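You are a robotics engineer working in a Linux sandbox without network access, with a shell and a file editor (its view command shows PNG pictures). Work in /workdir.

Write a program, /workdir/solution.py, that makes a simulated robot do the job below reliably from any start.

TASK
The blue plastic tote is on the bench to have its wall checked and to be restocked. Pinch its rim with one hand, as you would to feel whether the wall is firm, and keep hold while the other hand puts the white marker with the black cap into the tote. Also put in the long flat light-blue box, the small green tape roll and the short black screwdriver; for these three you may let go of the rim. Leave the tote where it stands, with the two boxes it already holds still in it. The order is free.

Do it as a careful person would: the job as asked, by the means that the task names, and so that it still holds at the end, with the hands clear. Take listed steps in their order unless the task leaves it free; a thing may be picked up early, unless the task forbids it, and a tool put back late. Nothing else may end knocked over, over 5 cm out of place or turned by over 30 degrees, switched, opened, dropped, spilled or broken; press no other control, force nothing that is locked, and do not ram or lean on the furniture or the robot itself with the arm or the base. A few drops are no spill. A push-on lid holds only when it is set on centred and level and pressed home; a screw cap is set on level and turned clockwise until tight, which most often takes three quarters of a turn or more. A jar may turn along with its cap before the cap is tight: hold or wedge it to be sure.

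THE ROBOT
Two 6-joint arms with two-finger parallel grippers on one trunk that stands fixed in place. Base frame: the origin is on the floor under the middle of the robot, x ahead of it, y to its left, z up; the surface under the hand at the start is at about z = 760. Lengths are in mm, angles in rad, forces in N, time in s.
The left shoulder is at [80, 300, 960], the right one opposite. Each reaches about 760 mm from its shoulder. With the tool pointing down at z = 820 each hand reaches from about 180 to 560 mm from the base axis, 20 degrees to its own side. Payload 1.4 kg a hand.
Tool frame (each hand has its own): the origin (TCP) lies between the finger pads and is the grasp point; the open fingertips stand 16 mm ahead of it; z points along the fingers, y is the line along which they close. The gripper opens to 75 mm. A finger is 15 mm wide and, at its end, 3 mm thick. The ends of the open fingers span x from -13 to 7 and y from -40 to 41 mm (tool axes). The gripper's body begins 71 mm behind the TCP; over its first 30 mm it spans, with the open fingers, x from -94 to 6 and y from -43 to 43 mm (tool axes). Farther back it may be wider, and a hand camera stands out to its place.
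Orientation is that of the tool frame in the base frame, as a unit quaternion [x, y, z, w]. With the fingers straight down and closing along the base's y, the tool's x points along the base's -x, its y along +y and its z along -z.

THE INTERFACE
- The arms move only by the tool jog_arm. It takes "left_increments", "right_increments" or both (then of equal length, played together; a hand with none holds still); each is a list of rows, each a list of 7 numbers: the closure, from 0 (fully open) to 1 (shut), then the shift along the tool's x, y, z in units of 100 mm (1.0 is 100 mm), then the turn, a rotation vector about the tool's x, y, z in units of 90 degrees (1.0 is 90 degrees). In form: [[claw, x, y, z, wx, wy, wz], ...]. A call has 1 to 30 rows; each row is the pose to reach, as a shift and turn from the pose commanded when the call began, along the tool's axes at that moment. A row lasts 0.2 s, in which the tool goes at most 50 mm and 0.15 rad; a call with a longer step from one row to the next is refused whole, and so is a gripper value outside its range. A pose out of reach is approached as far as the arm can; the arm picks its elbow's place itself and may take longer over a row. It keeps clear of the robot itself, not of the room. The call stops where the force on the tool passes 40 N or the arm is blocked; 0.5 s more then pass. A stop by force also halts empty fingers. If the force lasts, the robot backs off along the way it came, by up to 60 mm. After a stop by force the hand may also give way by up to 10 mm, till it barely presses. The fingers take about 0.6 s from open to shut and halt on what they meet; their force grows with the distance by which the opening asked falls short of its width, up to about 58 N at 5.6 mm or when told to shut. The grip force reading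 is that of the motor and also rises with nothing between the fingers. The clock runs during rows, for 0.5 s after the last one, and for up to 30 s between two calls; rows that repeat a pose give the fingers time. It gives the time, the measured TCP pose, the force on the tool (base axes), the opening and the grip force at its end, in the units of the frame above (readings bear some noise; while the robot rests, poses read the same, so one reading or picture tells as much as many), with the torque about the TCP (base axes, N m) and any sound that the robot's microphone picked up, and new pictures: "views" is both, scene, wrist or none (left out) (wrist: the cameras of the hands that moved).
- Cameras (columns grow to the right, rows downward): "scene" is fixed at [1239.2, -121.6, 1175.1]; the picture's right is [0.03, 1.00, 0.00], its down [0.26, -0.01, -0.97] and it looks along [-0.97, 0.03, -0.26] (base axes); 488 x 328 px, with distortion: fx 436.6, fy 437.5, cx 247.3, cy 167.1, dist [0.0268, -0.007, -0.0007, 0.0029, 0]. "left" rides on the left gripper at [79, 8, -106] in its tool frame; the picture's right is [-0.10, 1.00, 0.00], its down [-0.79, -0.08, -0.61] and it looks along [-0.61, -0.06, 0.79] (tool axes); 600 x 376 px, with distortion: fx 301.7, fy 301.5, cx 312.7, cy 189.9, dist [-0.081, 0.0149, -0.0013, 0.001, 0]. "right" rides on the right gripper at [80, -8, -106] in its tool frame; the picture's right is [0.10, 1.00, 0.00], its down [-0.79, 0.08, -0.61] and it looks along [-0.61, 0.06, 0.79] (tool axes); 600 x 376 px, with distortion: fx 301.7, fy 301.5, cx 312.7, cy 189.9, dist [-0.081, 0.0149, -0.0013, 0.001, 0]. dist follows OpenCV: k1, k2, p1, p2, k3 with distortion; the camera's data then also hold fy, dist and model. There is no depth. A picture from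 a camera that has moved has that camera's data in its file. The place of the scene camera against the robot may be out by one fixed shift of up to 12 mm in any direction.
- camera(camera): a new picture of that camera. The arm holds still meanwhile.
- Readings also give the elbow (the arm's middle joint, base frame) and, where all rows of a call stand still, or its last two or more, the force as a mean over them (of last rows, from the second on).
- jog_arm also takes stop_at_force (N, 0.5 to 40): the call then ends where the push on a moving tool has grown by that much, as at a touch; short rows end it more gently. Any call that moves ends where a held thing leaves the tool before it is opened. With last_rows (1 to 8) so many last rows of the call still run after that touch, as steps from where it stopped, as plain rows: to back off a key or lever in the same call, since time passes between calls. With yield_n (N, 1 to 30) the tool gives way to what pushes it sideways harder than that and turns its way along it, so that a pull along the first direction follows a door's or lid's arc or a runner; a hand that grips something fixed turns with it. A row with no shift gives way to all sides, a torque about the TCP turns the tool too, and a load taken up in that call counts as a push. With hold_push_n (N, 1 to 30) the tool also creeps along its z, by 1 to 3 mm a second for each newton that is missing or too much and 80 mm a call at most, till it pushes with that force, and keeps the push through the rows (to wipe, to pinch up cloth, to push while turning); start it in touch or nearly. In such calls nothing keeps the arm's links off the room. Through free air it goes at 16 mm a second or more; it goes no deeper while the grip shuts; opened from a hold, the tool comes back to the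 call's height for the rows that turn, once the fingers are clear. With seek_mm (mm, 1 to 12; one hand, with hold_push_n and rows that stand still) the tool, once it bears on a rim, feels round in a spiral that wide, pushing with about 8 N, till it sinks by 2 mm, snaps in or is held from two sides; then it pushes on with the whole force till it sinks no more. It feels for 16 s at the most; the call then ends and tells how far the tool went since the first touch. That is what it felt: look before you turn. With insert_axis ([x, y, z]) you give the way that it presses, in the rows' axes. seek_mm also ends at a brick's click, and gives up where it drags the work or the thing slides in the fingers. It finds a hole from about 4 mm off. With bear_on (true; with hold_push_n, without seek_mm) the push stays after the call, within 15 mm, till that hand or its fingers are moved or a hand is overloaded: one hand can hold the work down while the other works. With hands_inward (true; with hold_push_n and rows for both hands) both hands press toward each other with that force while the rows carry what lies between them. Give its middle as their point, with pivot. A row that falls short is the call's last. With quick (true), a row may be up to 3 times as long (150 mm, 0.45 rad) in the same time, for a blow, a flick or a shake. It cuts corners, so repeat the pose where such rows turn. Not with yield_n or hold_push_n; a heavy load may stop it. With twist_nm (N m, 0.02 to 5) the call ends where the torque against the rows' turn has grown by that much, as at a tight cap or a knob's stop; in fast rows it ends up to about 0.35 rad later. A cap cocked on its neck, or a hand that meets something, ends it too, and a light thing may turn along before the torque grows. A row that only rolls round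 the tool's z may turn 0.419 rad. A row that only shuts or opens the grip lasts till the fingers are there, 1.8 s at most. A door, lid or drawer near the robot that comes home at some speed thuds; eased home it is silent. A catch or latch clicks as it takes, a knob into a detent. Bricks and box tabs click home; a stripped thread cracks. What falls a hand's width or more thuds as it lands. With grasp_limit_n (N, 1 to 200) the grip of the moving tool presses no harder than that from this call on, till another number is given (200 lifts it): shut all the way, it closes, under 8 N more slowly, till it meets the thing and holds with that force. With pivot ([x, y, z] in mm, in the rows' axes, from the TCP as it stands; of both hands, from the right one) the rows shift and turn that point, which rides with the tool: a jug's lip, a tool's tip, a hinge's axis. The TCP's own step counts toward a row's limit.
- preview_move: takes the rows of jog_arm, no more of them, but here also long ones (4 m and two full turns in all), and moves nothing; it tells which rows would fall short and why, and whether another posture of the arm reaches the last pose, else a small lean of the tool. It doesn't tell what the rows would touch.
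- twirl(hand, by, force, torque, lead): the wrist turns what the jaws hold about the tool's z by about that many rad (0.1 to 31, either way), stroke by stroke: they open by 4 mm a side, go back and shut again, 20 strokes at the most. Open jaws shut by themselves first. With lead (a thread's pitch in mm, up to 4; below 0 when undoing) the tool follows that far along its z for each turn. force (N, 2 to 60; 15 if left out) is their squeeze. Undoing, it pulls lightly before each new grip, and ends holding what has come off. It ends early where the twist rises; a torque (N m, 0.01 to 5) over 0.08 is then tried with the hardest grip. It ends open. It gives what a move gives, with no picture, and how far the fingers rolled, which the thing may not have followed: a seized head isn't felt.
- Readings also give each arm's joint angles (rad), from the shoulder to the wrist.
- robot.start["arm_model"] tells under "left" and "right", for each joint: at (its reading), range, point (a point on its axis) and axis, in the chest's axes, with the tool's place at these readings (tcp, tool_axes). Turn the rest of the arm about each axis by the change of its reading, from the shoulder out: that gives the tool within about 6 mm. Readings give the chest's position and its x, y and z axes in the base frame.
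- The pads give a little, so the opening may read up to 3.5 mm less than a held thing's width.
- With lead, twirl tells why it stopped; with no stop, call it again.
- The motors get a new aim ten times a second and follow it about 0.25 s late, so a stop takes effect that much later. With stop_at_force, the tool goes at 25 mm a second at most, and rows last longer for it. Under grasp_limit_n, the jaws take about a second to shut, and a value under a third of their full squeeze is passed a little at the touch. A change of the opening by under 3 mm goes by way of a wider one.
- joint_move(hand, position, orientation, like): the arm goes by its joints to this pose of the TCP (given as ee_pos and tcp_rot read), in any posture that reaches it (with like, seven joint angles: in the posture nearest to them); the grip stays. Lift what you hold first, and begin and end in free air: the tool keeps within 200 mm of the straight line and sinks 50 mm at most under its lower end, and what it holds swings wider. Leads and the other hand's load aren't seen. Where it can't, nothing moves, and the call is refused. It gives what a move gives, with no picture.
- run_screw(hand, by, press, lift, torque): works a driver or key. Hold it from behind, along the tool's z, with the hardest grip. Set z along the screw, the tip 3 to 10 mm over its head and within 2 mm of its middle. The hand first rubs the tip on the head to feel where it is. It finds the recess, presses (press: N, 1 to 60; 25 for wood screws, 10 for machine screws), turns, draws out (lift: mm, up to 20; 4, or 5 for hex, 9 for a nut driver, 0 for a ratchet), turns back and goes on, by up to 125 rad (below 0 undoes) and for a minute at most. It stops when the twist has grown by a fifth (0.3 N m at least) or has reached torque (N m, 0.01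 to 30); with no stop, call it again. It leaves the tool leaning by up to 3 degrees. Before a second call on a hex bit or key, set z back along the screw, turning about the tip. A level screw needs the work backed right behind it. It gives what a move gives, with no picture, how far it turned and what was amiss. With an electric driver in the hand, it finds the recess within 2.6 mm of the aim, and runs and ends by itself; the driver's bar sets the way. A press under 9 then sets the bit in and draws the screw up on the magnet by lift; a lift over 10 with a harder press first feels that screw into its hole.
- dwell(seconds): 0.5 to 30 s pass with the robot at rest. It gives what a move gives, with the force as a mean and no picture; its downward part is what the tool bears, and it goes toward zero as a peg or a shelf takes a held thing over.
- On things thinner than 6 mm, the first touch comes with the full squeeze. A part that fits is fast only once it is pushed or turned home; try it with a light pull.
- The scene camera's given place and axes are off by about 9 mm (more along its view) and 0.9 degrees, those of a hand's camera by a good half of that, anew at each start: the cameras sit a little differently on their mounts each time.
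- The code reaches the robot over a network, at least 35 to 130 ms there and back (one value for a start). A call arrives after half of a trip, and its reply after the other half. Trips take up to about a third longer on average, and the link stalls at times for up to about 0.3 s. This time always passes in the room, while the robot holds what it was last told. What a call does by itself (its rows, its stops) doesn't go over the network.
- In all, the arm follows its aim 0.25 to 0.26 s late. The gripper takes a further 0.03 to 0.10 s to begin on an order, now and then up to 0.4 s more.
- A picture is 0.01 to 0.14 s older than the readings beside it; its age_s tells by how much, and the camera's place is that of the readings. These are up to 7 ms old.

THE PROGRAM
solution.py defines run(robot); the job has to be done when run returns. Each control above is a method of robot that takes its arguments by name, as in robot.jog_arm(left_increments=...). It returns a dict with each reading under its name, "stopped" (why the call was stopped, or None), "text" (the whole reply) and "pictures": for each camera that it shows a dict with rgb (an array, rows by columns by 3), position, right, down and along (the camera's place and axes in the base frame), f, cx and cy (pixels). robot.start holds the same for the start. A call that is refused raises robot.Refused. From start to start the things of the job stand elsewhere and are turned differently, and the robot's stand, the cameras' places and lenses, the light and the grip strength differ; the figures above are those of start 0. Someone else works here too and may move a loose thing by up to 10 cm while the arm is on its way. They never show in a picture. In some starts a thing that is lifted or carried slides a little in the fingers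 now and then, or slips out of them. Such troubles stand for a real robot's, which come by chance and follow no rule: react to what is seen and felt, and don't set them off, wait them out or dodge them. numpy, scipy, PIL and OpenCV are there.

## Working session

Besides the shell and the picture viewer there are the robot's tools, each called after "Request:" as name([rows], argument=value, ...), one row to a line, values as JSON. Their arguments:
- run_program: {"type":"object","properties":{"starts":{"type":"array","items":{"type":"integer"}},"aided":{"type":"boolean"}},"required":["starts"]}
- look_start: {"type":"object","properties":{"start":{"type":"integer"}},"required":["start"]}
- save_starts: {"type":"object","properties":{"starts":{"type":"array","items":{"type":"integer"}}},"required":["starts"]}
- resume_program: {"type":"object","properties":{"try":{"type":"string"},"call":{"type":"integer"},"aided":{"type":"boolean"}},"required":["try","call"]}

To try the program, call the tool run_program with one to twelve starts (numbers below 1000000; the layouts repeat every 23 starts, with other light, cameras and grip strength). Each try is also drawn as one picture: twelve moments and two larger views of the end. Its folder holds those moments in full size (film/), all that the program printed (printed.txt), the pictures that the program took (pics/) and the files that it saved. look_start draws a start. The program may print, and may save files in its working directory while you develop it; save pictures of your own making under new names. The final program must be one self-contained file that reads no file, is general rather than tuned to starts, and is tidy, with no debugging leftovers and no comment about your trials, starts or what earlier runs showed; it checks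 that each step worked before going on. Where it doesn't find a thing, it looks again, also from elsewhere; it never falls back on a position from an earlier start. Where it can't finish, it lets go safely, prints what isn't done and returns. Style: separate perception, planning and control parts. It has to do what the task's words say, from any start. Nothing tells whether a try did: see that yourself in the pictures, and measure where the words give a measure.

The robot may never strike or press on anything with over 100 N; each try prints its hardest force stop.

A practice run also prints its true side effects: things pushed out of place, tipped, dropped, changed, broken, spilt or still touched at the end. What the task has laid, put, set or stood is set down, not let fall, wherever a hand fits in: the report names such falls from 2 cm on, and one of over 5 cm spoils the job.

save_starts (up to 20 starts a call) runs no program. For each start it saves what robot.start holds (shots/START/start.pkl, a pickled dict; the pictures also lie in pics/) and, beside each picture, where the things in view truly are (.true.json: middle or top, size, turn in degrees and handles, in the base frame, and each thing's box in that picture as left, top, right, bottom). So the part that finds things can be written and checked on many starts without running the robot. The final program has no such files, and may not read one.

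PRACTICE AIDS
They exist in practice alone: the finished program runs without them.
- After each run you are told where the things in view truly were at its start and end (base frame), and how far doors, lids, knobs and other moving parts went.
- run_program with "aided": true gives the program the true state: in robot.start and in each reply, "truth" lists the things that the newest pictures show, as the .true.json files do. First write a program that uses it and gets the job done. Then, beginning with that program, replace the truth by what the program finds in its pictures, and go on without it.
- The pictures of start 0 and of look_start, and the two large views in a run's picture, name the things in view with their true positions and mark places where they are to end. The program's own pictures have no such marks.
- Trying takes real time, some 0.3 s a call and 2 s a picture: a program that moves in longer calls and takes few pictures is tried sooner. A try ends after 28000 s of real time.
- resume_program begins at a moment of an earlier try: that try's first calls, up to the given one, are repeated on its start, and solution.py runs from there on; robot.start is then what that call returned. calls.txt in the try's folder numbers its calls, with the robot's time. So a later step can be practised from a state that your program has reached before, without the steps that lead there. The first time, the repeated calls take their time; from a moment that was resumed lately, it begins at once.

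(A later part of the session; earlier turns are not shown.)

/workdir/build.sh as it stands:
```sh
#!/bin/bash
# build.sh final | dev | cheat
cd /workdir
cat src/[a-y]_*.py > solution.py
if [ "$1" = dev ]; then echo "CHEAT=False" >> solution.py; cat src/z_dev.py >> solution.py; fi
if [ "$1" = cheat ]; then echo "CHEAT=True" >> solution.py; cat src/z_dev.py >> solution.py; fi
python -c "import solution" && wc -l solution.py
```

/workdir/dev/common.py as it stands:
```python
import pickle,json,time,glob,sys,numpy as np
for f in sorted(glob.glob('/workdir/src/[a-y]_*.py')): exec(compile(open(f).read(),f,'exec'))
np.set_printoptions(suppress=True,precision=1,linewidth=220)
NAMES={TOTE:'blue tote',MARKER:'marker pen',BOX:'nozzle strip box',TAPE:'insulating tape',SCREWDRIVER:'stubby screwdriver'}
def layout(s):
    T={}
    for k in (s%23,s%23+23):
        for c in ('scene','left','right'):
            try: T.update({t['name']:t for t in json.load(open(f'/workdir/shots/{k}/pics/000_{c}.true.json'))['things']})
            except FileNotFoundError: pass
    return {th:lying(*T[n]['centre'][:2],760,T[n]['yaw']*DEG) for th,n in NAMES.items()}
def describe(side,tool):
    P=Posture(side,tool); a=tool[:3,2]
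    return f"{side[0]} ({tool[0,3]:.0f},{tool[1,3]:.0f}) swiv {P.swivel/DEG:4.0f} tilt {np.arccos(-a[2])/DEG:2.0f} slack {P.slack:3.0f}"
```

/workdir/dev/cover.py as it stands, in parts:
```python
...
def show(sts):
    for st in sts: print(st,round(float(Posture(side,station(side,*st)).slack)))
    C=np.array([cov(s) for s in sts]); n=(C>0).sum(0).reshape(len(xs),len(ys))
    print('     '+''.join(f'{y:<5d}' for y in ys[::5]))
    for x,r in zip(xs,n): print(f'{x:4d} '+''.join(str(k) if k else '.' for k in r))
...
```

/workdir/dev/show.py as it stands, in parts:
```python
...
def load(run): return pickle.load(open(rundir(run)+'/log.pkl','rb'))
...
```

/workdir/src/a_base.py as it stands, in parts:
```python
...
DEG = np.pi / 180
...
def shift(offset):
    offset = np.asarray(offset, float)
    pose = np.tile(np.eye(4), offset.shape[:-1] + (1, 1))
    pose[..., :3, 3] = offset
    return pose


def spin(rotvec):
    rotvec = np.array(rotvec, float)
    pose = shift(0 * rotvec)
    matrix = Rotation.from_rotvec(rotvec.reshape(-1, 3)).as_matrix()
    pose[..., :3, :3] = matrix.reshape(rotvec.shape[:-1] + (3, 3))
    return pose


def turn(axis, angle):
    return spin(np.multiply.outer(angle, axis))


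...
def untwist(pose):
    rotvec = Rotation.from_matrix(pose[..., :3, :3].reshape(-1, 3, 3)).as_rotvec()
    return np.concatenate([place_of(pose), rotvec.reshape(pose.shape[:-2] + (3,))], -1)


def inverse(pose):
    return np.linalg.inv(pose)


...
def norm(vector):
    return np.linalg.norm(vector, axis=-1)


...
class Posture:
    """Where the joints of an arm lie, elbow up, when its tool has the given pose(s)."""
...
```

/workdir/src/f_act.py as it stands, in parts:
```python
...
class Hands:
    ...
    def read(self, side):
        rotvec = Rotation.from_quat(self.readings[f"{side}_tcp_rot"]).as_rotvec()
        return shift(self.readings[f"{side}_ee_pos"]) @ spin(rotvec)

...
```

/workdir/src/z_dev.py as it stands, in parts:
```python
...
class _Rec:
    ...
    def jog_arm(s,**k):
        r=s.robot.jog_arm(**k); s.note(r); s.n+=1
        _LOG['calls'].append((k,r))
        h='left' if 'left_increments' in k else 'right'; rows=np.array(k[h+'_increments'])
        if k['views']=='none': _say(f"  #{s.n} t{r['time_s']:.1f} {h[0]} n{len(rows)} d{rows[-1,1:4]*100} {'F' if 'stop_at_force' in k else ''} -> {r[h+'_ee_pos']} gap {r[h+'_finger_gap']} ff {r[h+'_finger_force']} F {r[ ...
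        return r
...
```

```bash
cd /workdir; ls runs/010_start111 runs/010_start111/film; grep -E '#16[5-9]|#17[0-6]' runs/010_start111/trace.txt | cut -c1-260; python - <<'EOF'
import pickle,json
d=pickle.load(open('/workdir/shots/19/start.pkl','rb'))
print(json.dumps(d['arm_model']['right'])[:1800])
EOF
```

```text
runs/010_start111:
calls.txt
film
film.png
log.pkl
pics
printed.txt
solution.py
trace.txt

runs/010_start111/film:
00_0s.png
01_17s.png
02_64s.png
03_76s.png
04_93s.png
05_110s.png
06_136s.png
07_161s.png
08_192s.png
09_216s.png
10_255s.png
11_284s.png
  #165 t270.6 r n1 d[ 0.7 -1.9  4.4]  -> [570.0, -97.5, 888.2] gap 35.0 ff 20.8 F [-13.5, -5.4, -3.8] 
  #166 t272.1 r n1 d[ 2.8  7.5 21. ] F -> [567.5, -98.2, 871.5] gap 35.0 ff 21.1 F [7.3, 3.3, 4.3] 
  #167 t273.2 r n1 d[ 1.6  2.8 13.3] F -> [576.6, -93.7, 864.8] gap 35.0 ff 21.4 F [-0.3, -1.6, 1.4] 
  #168 t274.3 r n1 d[ 2.4 11.2  3.8] F -> [567.5, -97.6, 854.0] gap 35.0 ff 20.8 F [-3.1, -1.5, 2.0] 
  #169 t275.4 r n2 d[0. 0. 0.]  -> [569.4, -96.8, 855.5] gap 46.8 ff 0.0 F [3.1, 1.7, 3.3] 
  #170 t276.7 r n3 d[ -4.8  -8.  -33.8]  -> [561.6, -101.3, 883.2] gap 46.8 ff 0.1 F [-14.0, -7.1, -2.8] 
  #171 t277.8 r n2 d[ -5.6  -4.6 -47.4]  -> [594.4, -85.8, 950.3] gap 46.8 ff 0.1 F [-14.3, -5.6, -5.7] 
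  #172 t278.8 r n2 d[ 27.1  40.  -15.3]  -> [587.6, -114.4, 924.1] gap 75.0 ff 0.1 F [7.0, 3.7, -6.0] 
  #174 t280.5 r n1 d[ -1.6  -1.3 -14. ]  -> [575.3, -119.8, 923.7] gap 75.0 ff 0.1 F [7.8, 3.3, -4.5]  right hand out of reach, approached as far as the arm can: row 1 (row 1: joint 4 at its end (1 is at the shoulder); short by 15.0 mm and 0.0 rad)
  #175 t284.1 r n19 d[ 118.7  286.7 -180.5]  -> [354.2, -297.4, 1047.6] gap 75.0 ff 0.1 F [5.2, 1.0, 2.9]  right hand out of reach, approached as far as the arm can: row 15 (row 15: joint 4 at its end (1 is at the shoulder); short by 10.0 mm and 0.052 rad)
{"at": [-0.00436, 0.46862, 0.0, 1.63258, 1.03934, 1.57917, -0.00332], "range": [[-2.58309, 3.01942], [-1.53589, 2.05949], [0.0, 0.0], [0.03491, 3.05433], [-1.53589, 1.53589], [0.03491, 3.10669], [-2.05949, 2.05949]], "point": [[60.0, -300.0, -40.9], [80.0, -300.1, 0.0], [80.0, -300.1, 0.0], [199.2, -300.6, 235.5], [440.9, -301.7, 163.3], [480.5, -301.9, 89.4], [441.0, -302.0, 54.0]], "axis": [[0.0, 0.0, 1.0], [0.0044, 1.0, 0.0], [0.0, 0.0, 0.0], [0.0044, 1.0, 0.0], [0.0044, 1.0, 0.0], [-1.0, 0.0044, -0.001], [0.001, -0.0083, -1.0]], "slides": [false, false, false, false, false, false, false], "tcp": [397.2, -303.0, -77.0], "tool_axes": [[-1.0, 0.001, -0.001], [0.001, 1.0, -0.0083], [0.001, -0.0083, -1.0]]}
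```

```bash
cd /workdir; python - <<'EOF'
import json,glob
T={}
for f in glob.glob('shots/19/pics/*.true.json'):
    for t in json.load(open(f))['things']: T[t['name']]=t
for n,t in T.items(): print(n,{k:v for k,v in t.items() if k not in('name','box')})
EOF
python - <<'EOF'
import cv2
a=cv2.imread('/workdir/runs/010_start111/film/11_284s.png'); b=cv2.imread('/workdir/runs/010_start111/film/10_255s.png'); print(a.shape)
import numpy as np
cv2.imwrite('/workdir/dev/z.png',np.hstack([b,a]))
EOF
```

```text
marker pen {'centre': [469.0, -383.0, 769.0], 'size': [135.0, 20.0, 18.0], 'yaw': -3.0, 'tilt': 0, 'foot_top_z': [760.0, 778.0]}
blue tote {'centre': [499.0, -78.0, 804.0], 'size': [208.0, 284.0, 88.0], 'yaw': 13.0, 'tilt': 0, 'foot_top_z': [760.0, 848.0]}
nozzle strip box {'centre': [371.0, 249.0, 770.0], 'size': [205.0, 46.0, 20.0], 'yaw': -101.0, 'tilt': 0, 'foot_top_z': [760.0, 780.0]}
insulating tape {'centre': [487.0, 377.0, 769.0], 'size': [62.0, 62.0, 19.0], 'yaw': -169.0, 'tilt': 0, 'foot_top_z': [760.0, 779.0]}
stubby screwdriver {'centre': [472.0, -495.0, 776.0], 'size': [95.0, 36.0, 33.0], 'yaw': -84.0, 'tilt': 0, 'foot_top_z': [760.0, 793.0], 'handles': [[469.0, -469.0, 776.0]]}
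filter box {'centre': [455.0, -78.0, 795.0], 'size': [210.0, 78.0, 62.0], 'yaw': 103.0, 'tilt': 0, 'foot_top_z': [764.0, 826.0]}
lint-free foam pad {'centre': [635.0, -375.0, 776.0], 'corners': [[684.0, -353.0, 763.0], [596.0, -338.0, 763.0], [586.0, -397.0, 777.0], [674.0, -412.0, 789.0]], 'top_z': 792.0}
swab box {'centre': [541.0, -68.0, 795.0], 'size': [220.0, 78.0, 62.0], 'yaw': 103.0, 'tilt': 0, 'foot_top_z': [764.0, 826.0]}
blue print button {'centre': [685.0, -262.0, 788.0], 'handles': [[685.0, -262.0, 795.0]], 'moves': 'slides', 'axis': [0.0, 0.0, -1.0], 'now': -0.0, 'shut_open': [0.0, 4.0]}
cartridge drawer {'centre': [480.0, -140.0, 609.0], 'handles': [[307.0, -140.0, 650.0]], 'moves': 'slides', 'axis': [-1.0, 0.0, 0.0], 'now': 0.0, 'shut_open': [0.0, 340.0]}
ink cartridge {'centre': [727.0, 210.0, 835.0], 'size': [60.0, 20.0, 90.0], 'yaw': -90.0, 'tilt': 0, 'foot_top_z': [790.0, 880.0]}
proof printer power switch {'centre': [750.0, -262.0, 790.0], 'handles': [[750.0, -262.0, 796.0]], 'moves': 'turns', 'axis': [0.0, 0.0, -1.0], 'pivot': [750.0, -262.0, 780.0], 'now': 90.0, 'shut_open': [0.0, 90.0]}
bench scale tare button {'centre': [634.0, -575.0, 779.0], 'handles': [[634.0, -575.0, 781.0]], 'moves': 'slides', 'axis': [0.0, 0.0, -1.0], 'now': -0.0, 'shut_open': [0.0, 2.0]}
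lab beaker {'centre': [770.0, -380.0, 807.0], 'size': [75.0, 71.0, 95.0], 'yaw': -90.0, 'tilt': 0, 'foot_top_z': [760.0, 855.0]}
proof head {'centre': [792.0, 210.0, 865.0], 'handles': [[777.0, 210.0, 892.0]], 'moves': 'slides', 'axis': [0.0, -1.0, 0.0], 'now': 0.0, 'shut_open': [0.0, 350.0]}
bench scale {'centre': [720.0, -520.0, 769.0], 'size': [170.0, 220.0, 18.0], 'yaw': -90.0, 'tilt': 0, 'foot_top_z': [760.0, 778.0]}
(400, 640, 3)
```

View /workdir/runs/010_start111/film.png

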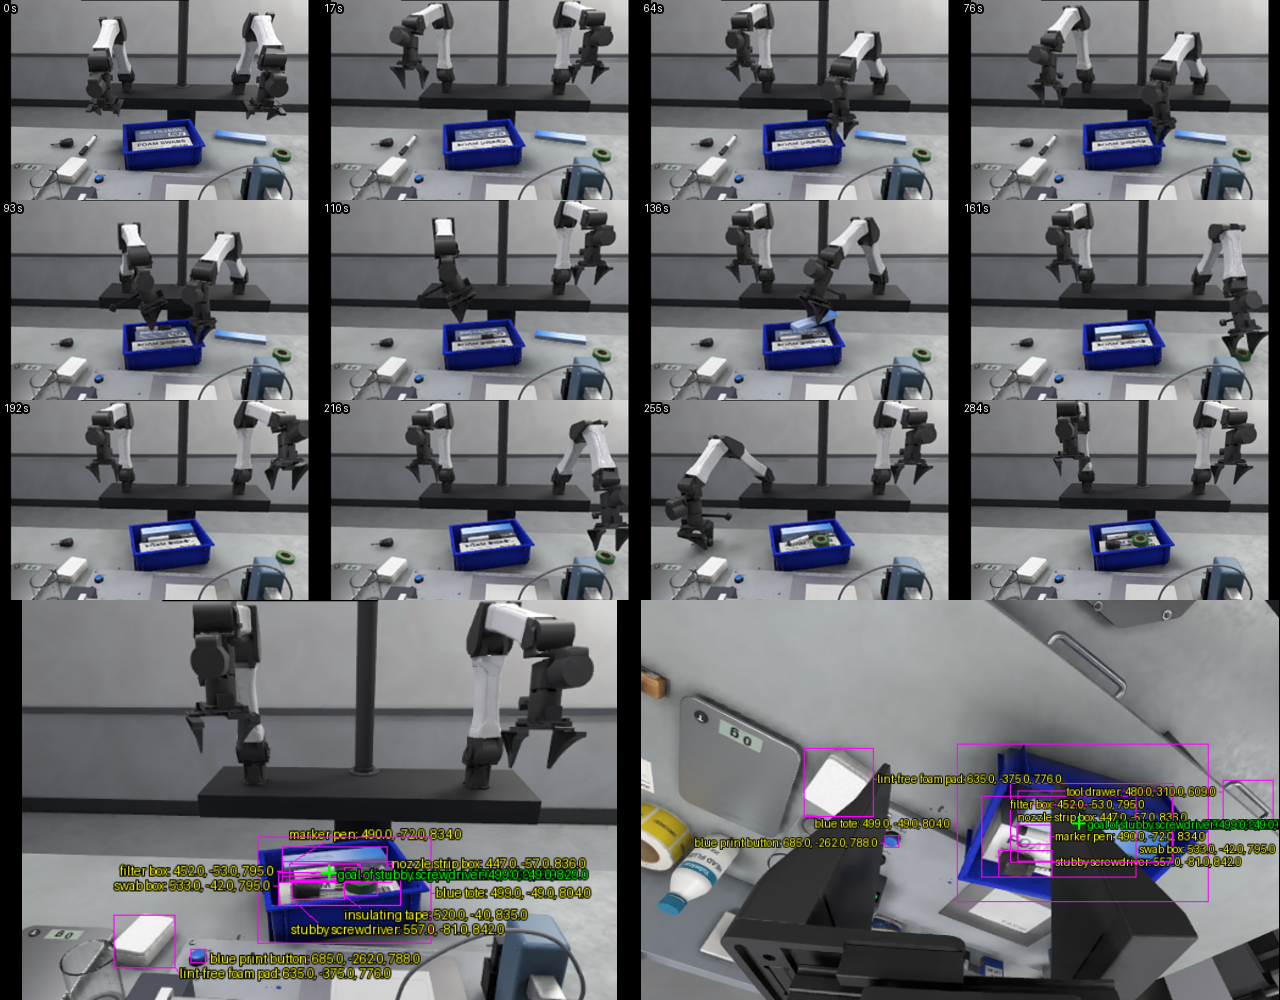

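```bash
cd /workdir; sed -n '168,176p' runs/010_start111/calls.txt | cut -c1-200; cp solution.py dev/solution_dev_backup.py; cat > solution.py <<'EOF'
import numpy as np, cv2
np.set_printoptions(suppress=True,precision=2,linewidth=200)
def run(robot):
    def say(tag,r):
        print(tag,np.array(r['right_ee_pos']),'q',np.array(r['right_joint angles']),'F',r['right_contact_force'],'T',r['right_wrist_torque'],r.get('stopped'),[l for l in r.get('text','').split('\n') if 'reach' in l])
    say('start',robot.start)
    c=1-47/75
    for i in range(6):
        r=robot.jog_arm(right_increments=[[c,-0.01,-0.01,-0.095,0,0,0]],views='scene' if i in (0,3,5) else 'none'); say(i,r)
    for i in range(6):
        r=robot.jog_arm(right_increments=[[c,0.01,0.01,0.095,0,0,0]],views='none'); say(i,r)
EOF
```

```text
168 274.3 s jog_arm
169 275.4 s jog_arm
170 276.7 s jog_arm
171 277.8 s jog_arm
172 278.8 s jog_arm
173 279.6 s jog_arm
174 280.5 s jog_arm
175 284.1 s jog_arm
```

Request:
resume_program(try="010_start111", call=170, aided=true)

```text
start 111: the program ran to its end; ended at 287 s after 12 calls; force stops 1, the hardest at 40 N; side effects: stubby screwdriver is still touched; picture: runs/011_start111/film.png
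truly, at the start (base frame, mm): marker pen middle [469.0, -383.0, 769.0], turned -3.0 degrees; blue tote middle [499.0, -78.0, 804.0], turned 13.0 degrees; nozzle strip box middle [371.0, 249.0, 770.0], turned -101.0 degrees; insulating tape middle [487.0, 377.0, 769.0], turned -169.0 degrees; stubby screwdriver middle [472.0, -495.0, 776.0], turned -84.0 degrees; filter box middle [455.0, -78.0, 795.0], turned 103.0 degrees; lint-free foam pad middle [635.0, -375.0, 776.0]; tool drawer middle [480.0, 310.0, 609.0], slid to 0.0 (shut 0.0, open 340.0); swab box middle [541.0, -68.0, 795.0], turned 103.0 degrees; blue print button middle [685.0, -262.0, 788.0], slid to -0.0 (shut 0.0, open 4.0); cartridge drawer middle [480.0, -140.0, 609.0], slid to 0.0 (shut 0.0, open 340.0); ink cartridge middle [727.0, 210.0, 835.0], turned -90.0 degrees; proof printer power switch middle [750.0, -262.0, 790.0], turned to 90.0 degrees (shut 0.0, open 90.0); bench scale tare button middle [634.0, -575.0, 779.0], slid to -0.0 (shut 0.0, open 2.0); lab beaker middle [770.0, -380.0, 807.0], turned -90.0 degrees; proof head middle [792.0, 210.0, 865.0], slid to 0.0 (shut 0.0, open 350.0)
truly, at the end (base frame, mm): marker pen middle [490.0, -72.0, 834.0], turned 106.0 degrees; blue tote middle [499.0, -49.0, 804.0], turned 16.0 degrees; nozzle strip box middle [447.0, -57.0, 836.0], turned 105.0 degrees; insulating tape middle [519.0, -3.0, 835.0], turned 97.0 degrees; stubby screwdriver middle [559.0, -79.0, 843.0], turned 97.0 degrees; swab box middle [532.0, -42.0, 795.0], turned 104.0 degrees; filter box middle [452.0, -53.0, 795.0], turned 105.0 degrees; blue print button middle [685.0, -262.0, 788.0], slid to -0.0 (shut 0.0, open 4.0); proof sheet middle [740.0, 30.0, 782.0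], its own corners [[686.0, 103.0, 782.0], [689.0, -45.0, 782.0], [794.0, -43.0, 782.0], [791.0, 105.0, 782.0]], 100% lying open; proof printer power switch middle [750.0, -262.0, 790.0], turned to 90.0 degrees (shut 0.0, open 90.0); lint-free foam pad middle [635.0, -375.0, 776.0]; ink cartridge middle [727.0, 210.0, 835.0], turned -90.0 degrees; lab beaker middle [770.0, -380.0, 807.0], turned -90.0 degrees; proof head middle [792.0, 210.0, 865.0], slid to 0.0 (shut 0.0, open 350.0); cleaner spray bottle middle [985.0, -150.0, 872.0], turned -90.0 degrees; proof head cable middle [909.0, 115.0, 986.0]
truly, parts that move: tool drawer slides from 0 (shut) to 340 (open) mm: 0 at the start, 0 to 0 on the way, 0 at the end; blue print button slides from 0 (shut) to 4 (open) mm: -0 at the start, -0 to -0 on the way, -0 at the end; cartridge drawer slides from 0 (shut) to 340 (open) mm: 0 at the start, 0 to 0 on the way, 0 at the end; proof printer power switch turns from 0 (shut) to 90 (open) degrees: 90 at the start, 90 to 90 on the way, 90 at the end; bench scale tare button slides from 0 (shut) to 2 (open) mm: -0 at the start, -0 to -0 on the way, -0 at the end; proof head slides from 0 (shut) to 350 (open) mm: 0 at the start, 0 to 0 on the way, 0 at the end
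start [ 561.5 -101.4  883.1] q [ 0.43  0.99  0.    0.75  1.18  1.47 -1.41] F [-14.1, -6.6, -1.9] T [0.0, -0.07, -0.01] None []
0 [ 561.1 -101.2  895.4] q [ 0.43  0.98  0.    0.71  1.22  1.47 -1.41] F [-9.5, -4.9, -1.8] T [-0.06, -0.1, -0.01] None []
1 [ 560.3 -102.2  906.3] q [ 0.43  0.99  0.    0.67  1.26  1.47 -1.41] F [-10.5, -4.3, -1.7] T [-0.02, -0.09, 0.02] None []
2 [567.9 -97.6 916.4] q [ 0.43  1.    0.    0.61  1.26  1.47 -1.41] F [-15.5, -6.6, -3.4] T [0.1, -0.33, 0.04] None []
3 [582.2 -91.9 929.2] q [ 0.43  1.01  0.    0.56  1.24  1.47 -1.41] F [-15.6, -6.7, -7.5] T [0.36, -0.83, -0.01] None []
4 [595.6 -86.9 915. ] q [ 0.43  1.06  0.    0.54  1.19  1.47 -1.41] F [9.6, 4.1, -0.4] T [0.02, -0.05, 0.01] stopped in row 1 (right hand): the force on the tool passed its limit at 40 N (the readings are from after the stop); the commanded pose is now the measured one []
5 [591.5 -89.5 922.5] q [ 0.42  1.03  0.    0.56  1.2   1.47 -1.41] F [-18.2, -8.0, -10.0] T [0.16, -0.34, -0.02] None []
0 [589.1 -90.8 915. ] q [ 0.42  1.04  0.    0.55  1.22  1.47 -1.41] F [14.0, 6.6, 0.3] T [-0.12, 0.04, 0.01] None []
1 [593.5 -88.8 916.4] q [ 0.42  1.04  0.    0.56  1.18  1.47 -1.41] F [11.6, 5.1, 1.6] T [-0.07, 0.08, -0.02] None []
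2 [595.7 -87.4 907.1] q [ 0.42  1.05  0.    0.58  1.16  1.47 -1.41] F [12.0, 5.6, 1.7] T [-0.03, 0.08, -0.01] None []
3 [598.3 -86.4 897.3] q [ 0.42  1.06  0.    0.6   1.12  1.48 -1.41] F [11.5, 4.7, 3.2] T [-0.03, 0.14, 0.02] None []
4 [605.5 -84.7 895.3] q [ 0.43  1.05  0.    0.63  1.07  1.49 -1.41] F [12.1, 4.9, 3.4] T [-0.05, 0.16, -0.02] None []
5 [610.3 -83.4 886.7] q [ 0.43  1.06  0.    0.65  1.02  1.49 -1.41] F [7.0, 3.4, 1.0] T [-0.05, -0.08, 0.01] None []
```

```bash
cd /workdir; cp solution.py dev/stub_rise.py; ./build.sh final; ls runs/011_start111 runs/011_start111/pics | head -40
```

```text
1509 solution.py
runs/011_start111:
calls.txt
film
film.png
pics
printed.txt
solution.py

runs/011_start111/pics:
201_scene.json
201_scene.png
204_scene.json
204_scene.png
206_scene.json
206_scene.png
```

View /workdir/runs/011_start111/film.png

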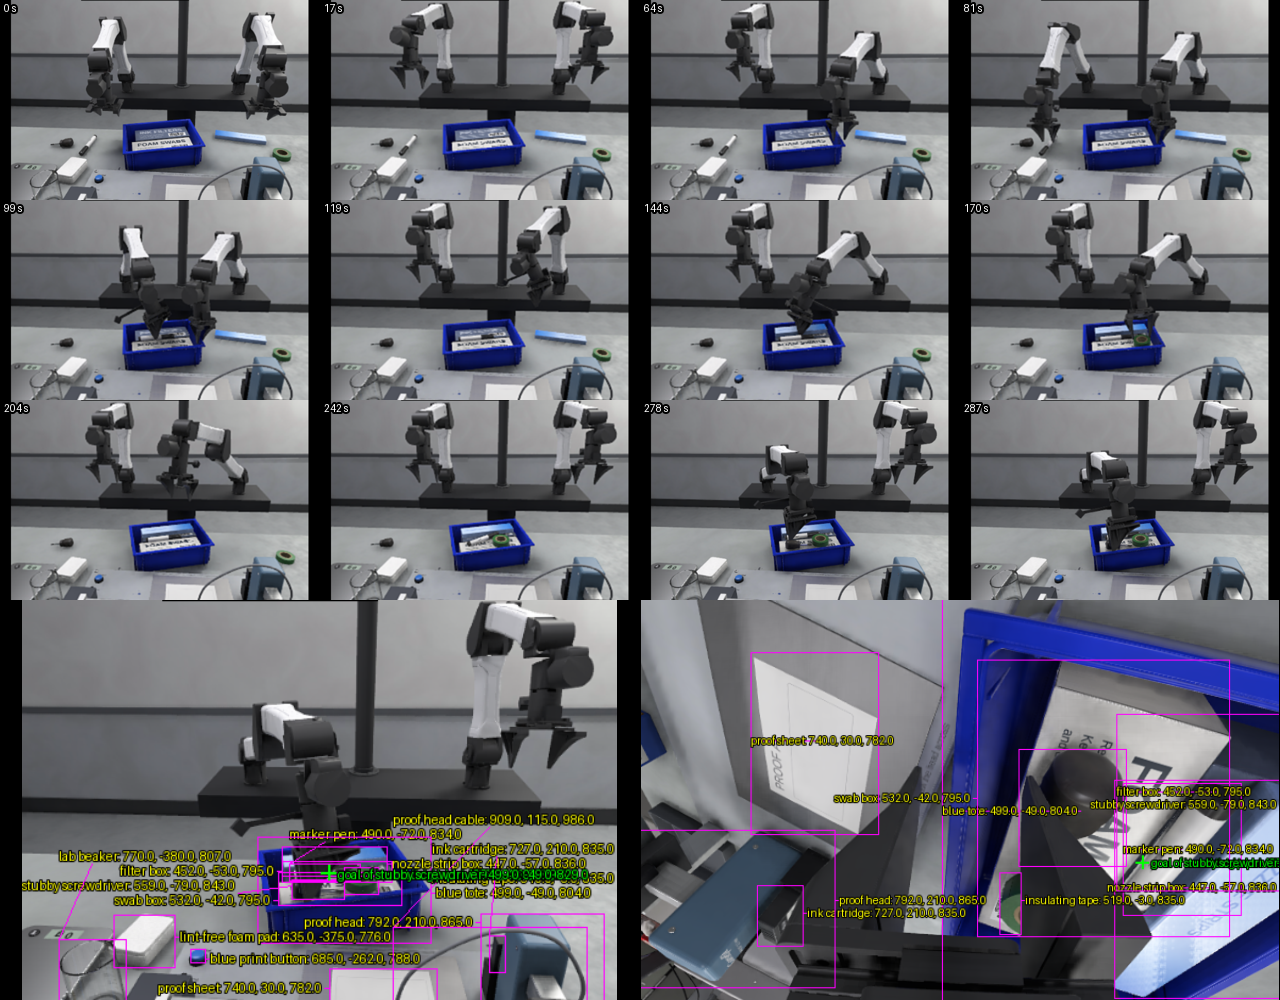

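```bash
cd /workdir; python - <<'EOF'
import cv2, numpy as np
ims=[cv2.resize(cv2.imread(f'runs/011_start111/pics/{n}_scene.png')[30:260,130:320],None,fx=2.6,fy=2.6,interpolation=cv2.INTER_CUBIC) for n in (201,204,206)]
im=np.hstack(ims); cv2.imwrite('dev/z.png',((im/255.)**0.6*255).astype(np.uint8))
EOF
cat > dev/pitch.py <<'EOF'
exec(open('/workdir/dev/show.py').read())
import os
np.set_printoptions(precision=2)
rows=[]
for d in sorted(glob.glob('/workdir/runs/0*_*')):
    if not os.path.exists(d+'/log.pkl'): continue
    try: log=pickle.load(open(d+'/log.pkl','rb'))
    except Exception: continue
    for n,(k,r) in enumerate(log['calls'],1):
        for h in ('left','right'):
            if h+'_increments' in k:
                rows.append((os.path.basename(d),n,h[0],np.array(r[h+'_joint angles']),np.array(r[h+'_ee_pos']),norm(np.array(r[h+'_wrist_torque']))))
pickle.dump(rows,open('/workdir/dev/joints.pkl','wb'))
last=None
for d,n,h,q,p,t in rows:
    if q[4]>1.22 and q[3]<0.85:
        if last!=(d,h,n-1): print(d,n,h,q,p.round(),round(t,2))
        last=(d,h,n)
EOF
python dev/pitch.py | head -60
```

```text
Traceback (most recent call last):
  File "/workdir/dev/pitch.py", line 9, in <module>
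    for n,(k,r) in enumerate(log['calls'],1):
                             ~~~^^^^^^^^^
TypeError: list indices must be integers or slices, not str
```

View /workdir/dev/z.png

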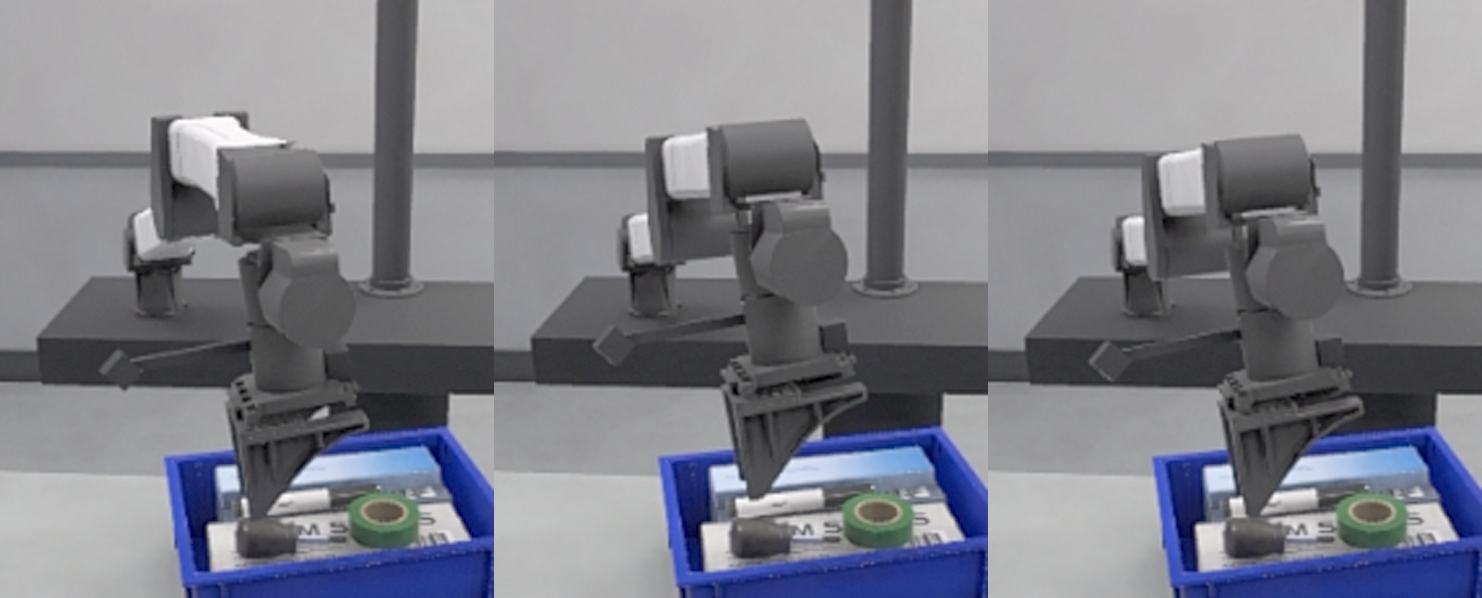

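```bash
cd /workdir; sed -i "s/    for n,(k,r) in enumerate(log\['calls'\],1):/    if not isinstance(log,dict) or 'calls' not in log: continue\n    for n,(k,r) in enumerate(log['calls'],1):/" dev/pitch.py; python dev/pitch.py | head -50; cat > dev/jt.py <<'EOF'
exec(open('/workdir/dev/show.py').read())
np.set_printoptions(precision=2)
log=load('10.111')
for n in list(range(160,176)):
    k,r=log['calls'][n-1]; h='right'
    read=shift(r[h+'_ee_pos'])@spin(Rotation.from_quat(r[h+'_tcp_rot']).as_rotvec()); P=Posture(h,read)
    joints=[(Z,P.base),(P.across,P.shoulder),(P.across,P.elbow),(P.across,P.knuckle),(P.nose,P.wrist),(P.along,P.wrist)]
    F=np.array(r[h+'_contact_force']); T=np.array(r[h+'_wrist_torque'])
    print(n,np.array(r[h+'_joint angles']),'tau',np.array([a@(T+np.cross((read[:3,3]-p)/1000,F)) for a,p in joints]),'knuckle',P.knuckle.round(),'elbow',np.array(r[h+'_elbow']))
print('max pitch right in 111',max(r['right_joint angles'][4] for k,r in log['calls']))
EOF
python dev/jt.py
```

```text
005_start2 66 r [ 0.67  0.86  0.    0.75  1.42  1.34 -1.48] [448.  -0. 937.] 0.04
005_start2 97 l [ 0.58  0.8   0.    0.83  1.27  1.5  -0.46] [464.  45. 944.] 0.1
005_start2 122 r [-0.37  0.92  0.    0.65  1.5   1.58 -0.04] [ 476. -466.  937.] 0.15
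005_start2 130 r [-0.38  0.96  0.    0.69  1.44  1.59 -0.01] [ 481. -470.  912.] 0.09
005_start2 139 r [-0.36  0.88  0.    0.72  1.47  1.57 -0.09] [ 473. -459.  937.] 0.16
005_start2 151 r [-0.38  0.97  0.    0.82  1.31  1.59 -0.02] [ 479. -474.  870.] 0.11
006_start0 54 l [0.74 0.9  0.   0.84 1.35 1.67 0.52] [389.  -8. 897.] 0.08
006_start0 66 l [0.74 0.89 0.   0.79 1.39 1.68 0.52] [392. -10. 914.] 0.08
006_start0 78 l [0.75 0.89 0.   0.81 1.39 1.69 0.52] [390.  -8. 911.] 0.09
006_start0 90 l [0.75 0.87 0.   0.85 1.36 1.69 0.52] [389.  -9. 911.] 0.09
006_start13 21 l [0.52 0.92 0.   0.84 1.22 1.66 0.66] [476.  50. 888.] 0.06
006_start13 43 r [-0.29  1.03  0.    0.78  1.42  1.45  0.86] [ 506. -377.  864.] 0.1
006_start13 56 l [0.5  0.93 0.   0.7  1.32 1.64 0.65] [486.  52. 919.] 0.04
006_start13 70 l [-0.04  1.01  0.    0.75  1.4   1.21 -1.56] [552. 304. 869.] 0.06
006_start13 139 r [ 0.36  0.83  0.    0.84  1.41  1.5  -1.33] [ 510. -166.  929.] 0.07
006_start18 57 l [-0.12  0.93  0.    0.68  1.44  1.38 -1.59] [560. 370. 927.] 0.06
006_start18 67 l [-0.03  1.08  0.    0.58  1.4   1.41 -1.52] [578. 331. 878.] 0.08
006_start18 80 l [-0.07  1.06  0.    0.64  1.36  1.76  1.59] [580. 322. 870.] 0.11
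006_start18 94 l [-0.02  1.1   0.    0.64  1.32  1.41 -1.51] [582. 330. 850.] 0.11
006_start18 103 l [0.69 0.9  0.   0.76 1.41 1.73 0.99] [416.  -5. 920.] 0.07
006_start20 21 l [0.53 0.99 0.   0.76 1.25 1.67 0.54] [478.  45. 876.] 0.04
006_start20 29 l [0.51 1.04 0.   0.72 1.26 1.65 0.51] [485.  52. 863.] 0.32
006_start20 97 l [0.43 0.91 0.   0.76 1.34 1.65 0.56] [484.  93. 912.] 0.09
006_start20 127 l [0.63 0.91 0.   0.77 1.43 1.62 0.74] [415.  16. 913.] 0.09
006_start20 177 r [-0.32  0.83  0.    0.85  1.49  1.57  1.61] [ 509. -404.  932.] 0.12
006_start7 123 r [ 0.51  0.92  0.    0.69  1.34  1.12 -1.27] [487. -22. 928.] 0.08
008_start0 164 r [0.31 0.96 0.   0.61 1.4  1.7  0.58] [ 522. -147.  930.] 0.08
008_start11 38 r [-0.02  1.    0.    0.78  1.38  1.35  1.11] [ 532. -237.  882.] 0.39
008_start11 51 l [0.26 0.86 0.   0.75 1.28 1.61 0.46] [530. 162. 938.] 0.13
008_start11 98 l [0.44 0.87 0.   0.78 1.29 1.66 0.64] [492.  81. 930.] 0.08
008_start18 66 l [0.02 0.94 0.   0.63 1.46 1.75 1.67] [570. 276. 929.] 0.05
008_start18 77 l [-0.07  1.14  0.    0.5   1.42  1.76  1.58] [590. 324. 869.] 0.04
008_start18 87 l [0.68 0.94 0.   0.61 1.49 1.72 0.98] [425.  -6. 934.] 0.07
008_start20 134 l [ 0.9   0.88  0.    0.75  1.46  1.5  -0.67] [352. -43. 929.] 0.09
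008_start20 145 r [-0.29  0.93  0.    0.75  1.47  1.32 -1.46] [ 515. -436.  907.] 0.08
009_start100 105 l [0.6  0.87 0.   0.72 1.26 1.68 0.53] [472.  15. 940.] 0.08
009_start100 129 r [ 0.55  0.92  0.    0.66  1.46  1.44 -0.96] [472. -62. 933.] 0.04
009_start102 31 r [ 0.05  0.95  0.    0.64  1.5   1.39 -1.29] [ 543. -288.  925.] 0.1
009_start102 35 r [ 0.15  0.96  0.    0.65  1.48  1.39 -1.21] [ 537. -240.  915.] 0.08
009_start102 45 r [-0.02  1.    0.    0.55  1.5   1.14 -1.34] [ 560. -280.  926.] 0.13
009_start102 57 r [ 0.14  1.02  0.    0.71  1.28  1.14 -1.16] [ 562. -194.  878.] 0.09
009_start104 51 r [ 0.38  0.98  0.    0.61  1.28  1.16 -1.19] [546. -75. 923.] 0.09
009_start104 55 l [0.44 0.87 0.   0.77 1.29 1.59 0.43] [489.  83. 930.] 0.07
009_start106 83 l [-0.41  0.84  0.    0.8   1.51  1.67  1.11] [476. 458. 936.] 0.08
009_start106 95 l [-0.47  0.93  0.    0.81  1.46  1.67  1.09] [470. 484. 894.] 0.06
009_start106 136 r [-0.13  0.9   0.    0.7   1.45  1.46 -1.28] [ 535. -388.  930.] 0.22
009_start106 148 r [-0.07  0.9   0.    0.82  1.35  1.47 -1.25] [ 537. -360.  903.] 0.07
009_start106 157 r [0.42 0.86 0.   0.74 1.41 1.63 1.01] [481. -81. 943.] 0.08
009_start107 116 l [0.72 0.95 0.   0.59 1.27 1.59 0.14] [443. -42. 938.] 0.08
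009_start107 138 l [ 0.89  0.88  0.    0.74  1.45  1.2  -1.25] [342. -80. 932.] 0.08
160 [-0.48  0.69  0.    1.22  1.13  1.61  1.04] tau [ 0.24  0.12 -1.73 -1.92  0.12  0.37] knuckle [ 448. -505. 1140.] elbow [ 226.3 -390.2 1162.7]
161 [ 0.14  0.83  0.    0.93  1.2   1.64 -0.41] tau [-0.18  2.09  3.5   2.8   0.11  0.32] knuckle [ 523. -236. 1150.] elbow [ 274.7 -270.5 1135.4]
162 [ 0.38  0.88  0.    0.87  1.13  1.49 -1.41] tau [-0.57  2.03  3.47  2.94 -0.13  0.5 ] knuckle [ 502. -125. 1143.] elbow [ 269.4 -219.5 1127. ]
163 [ 0.38  0.88  0.    0.87  1.13  1.49 -1.41] tau [-0.27  1.88  2.63  2.02 -0.01  0.36] knuckle [ 502. -125. 1143.] elbow [ 269.4 -219.5 1127. ]
164 [ 0.43  0.98  0.    0.76  1.16  1.47 -1.41] tau [-0.17  1.64  2.18  1.73 -0.05  0.29] knuckle [ 506.  -97. 1126.] elbow [ 277.4 -201.4 1109.2]
165 [ 0.43  1.    0.    0.72  1.16  1.47 -1.41] tau [-0.1   2.99  4.21  3.6   0.03  0.71] knuckle [ 509.  -96. 1126.] elbow [ 279.9 -200.8 1104.4]
166 [ 0.43  0.98  0.    0.82  1.09  1.47 -1.41] tau [ 0.15 -2.76 -2.99 -1.93 -0.05 -0.31] knuckle [ 507.  -97. 1109.] elbow [ 278.  -200.8 1108.6]
167 [ 0.43  0.96  0.    0.89  0.98  1.47 -1.41] tau [-0.74 -0.75 -0.3   0.04 -0.36 -0.05] knuckle [ 505.  -97. 1099.] elbow [ 275.  -201.6 1109.3]
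168 [ 0.43  0.98  0.    0.88  1.02  1.47 -1.41] tau [-0.16 -0.64  0.31  0.76 -0.16  0.14] knuckle [ 507.  -96. 1092.] elbow [ 278.7 -198.9 1105.5]
169 [ 0.43  0.98  0.    0.88  1.01  1.47 -1.41] tau [ 0.24 -2.06 -1.84 -0.97 -0.04 -0.18] knuckle [ 508.  -96. 1093.] elbow [ 278.7 -198.9 1105.5]
170 [ 0.43  0.99  0.    0.75  1.18  1.47 -1.41] tau [-0.78  2.6   4.25  3.82 -0.21  0.66] knuckle [ 508.  -96. 1123.] elbow [ 279.  -199.2 1105.1]
171 [ 0.43  1.02  0.    0.47  1.24  1.47 -1.41] tau [0.09 2.05 2.87 2.72 0.09 0.56] knuckle [ 501.  -99. 1177.] elbow [ 285.8 -200.1 1095. ]
172 [ 0.39  0.99  0.    0.6   1.23  1.47 -1.45] tau [ 0.63  0.91 -1.54 -3.45  0.34 -0.44] knuckle [ 512. -116. 1158.] elbow [ 285.2 -209.7 1104.3]
173 [ 0.38  0.99  0.    0.6   1.29  1.47 -1.45] tau [ 0.61  0.   -2.12 -3.54  0.28 -0.46] knuckle [ 511. -117. 1160.] elbow [ 282.6 -209.1 1103.3]
174 [ 0.38  0.99  0.    0.6   1.29  1.47 -1.45] tau [ 0.27  0.43 -1.79 -3.37  0.19 -0.46] knuckle [ 511. -117. 1160.] elbow [ 282.6 -209.1 1103.3]
175 [ 0.07  0.15  0.    1.38  1.48  1.57 -0.38] tau [ 0.29 -0.73 -1.98 -1.65  0.11 -0.07] knuckle [ 361. -280. 1291.] elbow [ 114.8 -296.5 1222.7]
max pitch right in 111 1.475
```

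```bash
cd /workdir; cat src/a_base.py > solution.py; cat >> solution.py <<'EOF'
np.set_printoptions(suppress=True,precision=2,linewidth=200)
def run(robot):
    S={'r':robot.start}; c=1-47/75
    def read():
        r=S['r']; return shift(r['right_ee_pos'])@spin(Rotation.from_quat(r['right_tcp_rot']).as_rotvec())
    def say(tag):
        r=S['r']; print(tag,np.array(r['right_ee_pos']),'q',np.array(r['right_joint angles']),'F',r['right_contact_force'],'T',r['right_wrist_torque'],(r.get('stopped') or '')[:40],[l[60:130] for l in r.get('text','').split('\n') if 'reach' in l])
    def jog(tag,poses):
        tw=untwist(inverse(read())@np.array(poses)); rows=np.c_[np.full(len(tw),c),tw/np.repeat([100,90*DEG],3)]
        S['r']=robot.jog_arm(right_increments=rows.tolist(),views='none'); say(tag)
    def swing(a):
        b=np.array([60,-300,0.]); jog('swing',[shift(b)@turn(Z,a*k/8)@shift(-b)@read() for k in range(1,9)])
    def rise(tag):
        n=0
        for i in range(6):
            jog(tag,[read()@shift([-1,-1,-9.5])]); n+=1
            if norm(np.array(S['r']['right_wrist_torque']))>0.5: break
        jog('back',[read()@shift(np.array([1,1,9.5])*k) for k in range(1,n+1)])
    say('start')
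    swing(-0.45); rise('elsewhere')
    jog('roll',[read()@turn(Z,0.1*k) for k in range(1,8)]); rise('rolled')
EOF
```

```text
(no output)
```

Request:
resume_program(try="010_start111", call=170, aided=true)

```text
start 111: the program ran to its end; ended at 293 s after 14 calls; force stops 3, the hardest at 40 N; side effects: pad is still touched; picture: runs/012_start111/film.png
truly, at the start (base frame, mm): marker pen middle [469.0, -383.0, 769.0], turned -3.0 degrees; blue tote middle [499.0, -78.0, 804.0], turned 13.0 degrees; nozzle strip box middle [371.0, 249.0, 770.0], turned -101.0 degrees; insulating tape middle [487.0, 377.0, 769.0], turned -169.0 degrees; stubby screwdriver middle [472.0, -495.0, 776.0], turned -84.0 degrees; filter box middle [455.0, -78.0, 795.0], turned 103.0 degrees; lint-free foam pad middle [635.0, -375.0, 776.0]; tool drawer middle [480.0, 310.0, 609.0], slid to 0.0 (shut 0.0, open 340.0); swab box middle [541.0, -68.0, 795.0], turned 103.0 degrees; blue print button middle [685.0, -262.0, 788.0], slid to -0.0 (shut 0.0, open 4.0); cartridge drawer middle [480.0, -140.0, 609.0], slid to 0.0 (shut 0.0, open 340.0); ink cartridge middle [727.0, 210.0, 835.0], turned -90.0 degrees; proof printer power switch middle [750.0, -262.0, 790.0], turned to 90.0 degrees (shut 0.0, open 90.0); bench scale tare button middle [634.0, -575.0, 779.0], slid to -0.0 (shut 0.0, open 2.0); lab beaker middle [770.0, -380.0, 807.0], turned -90.0 degrees; proof head middle [792.0, 210.0, 865.0], slid to 0.0 (shut 0.0, open 350.0)
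truly, at the end (base frame, mm): marker pen middle [490.0, -72.0, 834.0], turned 106.0 degrees; blue tote middle [499.0, -49.0, 804.0], turned 16.0 degrees; nozzle strip box middle [447.0, -57.0, 836.0], turned 105.0 degrees; insulating tape middle [520.0, -4.0, 835.0], turned 97.0 degrees; stubby screwdriver middle [557.0, -81.0, 842.0], turned 104.0 degrees; lint-free foam pad middle [635.0, -375.0, 776.0]; blue print button middle [685.0, -262.0, 788.0], slid to -0.0 (shut 0.0, open 4.0); lab beaker middle [770.0, -380.0, 807.0], turned -90.0 degrees; bench scale middle [720.0, -520.0, 769.0], turned -90.0 degrees; bench scale tare button middle [634.0, -575.0, 779.0], slid to -0.0 (shut 0.0, open 2.0); swab box middle [533.0, -42.0, 795.0], turned 104.0 degrees; cartridge drawer middle [480.0, -140.0, 609.0], slid to 0.0 (shut 0.0, open 340.0); filter box middle [452.0, -53.0, 795.0], turned 105.0 degrees; proof printer cord middle [973.0, -382.0, 779.0]; proof sheet middle [740.0, 30.0, 782.0], its own corners [[686.0, 103.0, 782.0], [689.0, -45.0, 782.0], [794.0, -43.0, 782.0], [791.0, 105.0, 782.0]], 100% lying open; cleaner spray bottle middle [985.0, -150.0, 872.0], turned -90.0 degrees
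truly, parts that move: tool drawer slides from 0 (shut) to 340 (open) mm: 0 at the start, 0 to 0 on the way, 0 at the end; blue print button slides from 0 (shut) to 4 (open) mm: -0 at the start, -0 to -0 on the way, -0 at the end; cartridge drawer slides from 0 (shut) to 340 (open) mm: 0 at the start, 0 to 0 on the way, 0 at the end; proof printer power switch turns from 0 (shut) to 90 (open) degrees: 90 at the start, 90 to 90 on the way, 90 at the end; bench scale tare button slides from 0 (shut) to 2 (open) mm: -0 at the start, -0 to -0 on the way, -0 at the end; proof head slides from 0 (shut) to 350 (open) mm: 0 at the start, 0 to 0 on the way, 0 at the end; cleaner spray bottle trigger turns from 0 (shut) to 20 (open) degrees: -0 at the start, -0 to -0 on the way, -0 at the end
start [ 561.5 -101.4  883.1] q [ 0.43  0.99  0.    0.75  1.18  1.47 -1.41] F [-14.1, -6.6, -1.9] T [0.0, -0.07, -0.01]  []
swing [ 600.4 -334.6  880.8] q [-0.02  1.02  0.    0.7   1.21  1.47 -1.41] F [-1.5, -0.5, -0.5] T [-0.02, -0.02, 0.05]  []
elsewhere [ 598.5 -334.7  891.2] q [-0.02  1.01  0.    0.67  1.24  1.47 -1.41] F [-13.1, 0.4, -1.9] T [0.02, -0.08, 0.06]  []
elsewhere [ 597.9 -335.1  902. ] q [-0.02  1.01  0.    0.64  1.27  1.47 -1.41] F [-11.9, 0.5, -2.0] T [0.0, -0.05, 0.04]  []
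elsewhere [ 608.8 -335.5  914.2] q [-0.02  1.01  0.    0.59  1.26  1.47 -1.41] F [-13.1, 1.3, -5.9] T [0.01, -0.45, 0.01]  []
elsewhere [ 633.8 -336.1  936.2] q [-0.02  1.03  0.    0.51  1.22  1.47 -1.41] F [-16.1, 1.5, -6.5] T [0.0, -1.2, 0.0]  []
back [ 590.9 -335.5  863.2] q [-0.02  1.03  0.    0.73  1.21  1.47 -1.41] F [15.5, -0.2, 0.0] T [0.0, 0.05, 0.0]  []
roll [ 620.8 -336.8  865. ] q [-0.03  1.15  0.    0.53  1.16  1.47 -1.03] F [-10.9, 0.9, -4.6] T [-0.02, -0.23, 0.02] stopped in row 6 (right hand): the force ["ow 5 (row 5: the arm can't take that pose from this posture; short by "]
rolled [ 611.3 -337.3  861.9] q [-0.03  1.13  0.    0.56  1.18  1.47 -1.03] F [-36.8, 1.3, -10.2] T [-0.01, -0.36, 0.01]  []
rolled [ 604.1 -337.4  842.1] q [-0.03  1.15  0.    0.61  1.16  1.47 -1.03] F [-2.8, 0.6, -1.7] T [-0.05, -0.06, -0.02] stopped in row 1 (right hand): the force []
rolled [ 607.6 -337.6  863. ] q [-0.03  1.14  0.    0.54  1.22  1.47 -1.03] F [10.5, 0.3, 1.0] T [-0.01, -0.07, -0.04]  []
rolled [ 607.9 -337.7  869.6] q [-0.03  1.12  0.    0.55  1.21  1.47 -1.03] F [-11.8, 1.8, -3.7] T [0.0, -0.37, -0.06]  []
rolled [ 609.4 -337.8  856. ] q [-0.03  1.15  0.    0.56  1.19  1.47 -1.03] F [14.9, -1.2, 0.1] T [0.01, -0.01, 0.0] stopped in row 1 (right hand): the force []
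rolled [ 608.6 -337.4  873.1] q [-0.03  1.11  0.    0.56  1.2   1.47 -1.03] F [-13.7, 0.3, -5.2] T [0.0, -0.28, 0.0]  []
back [ 613.5 -335.4  816.7] q [-0.03  1.15  0.    0.7   1.03  1.47 -1.03] F [13.3, -0.1, 0.6] T [0.01, 0.05, 0.04]  []
```

```bash
cd /workdir; cp solution.py dev/stub_swing.py; ./build.sh final
```

```text
1509 solution.py
```

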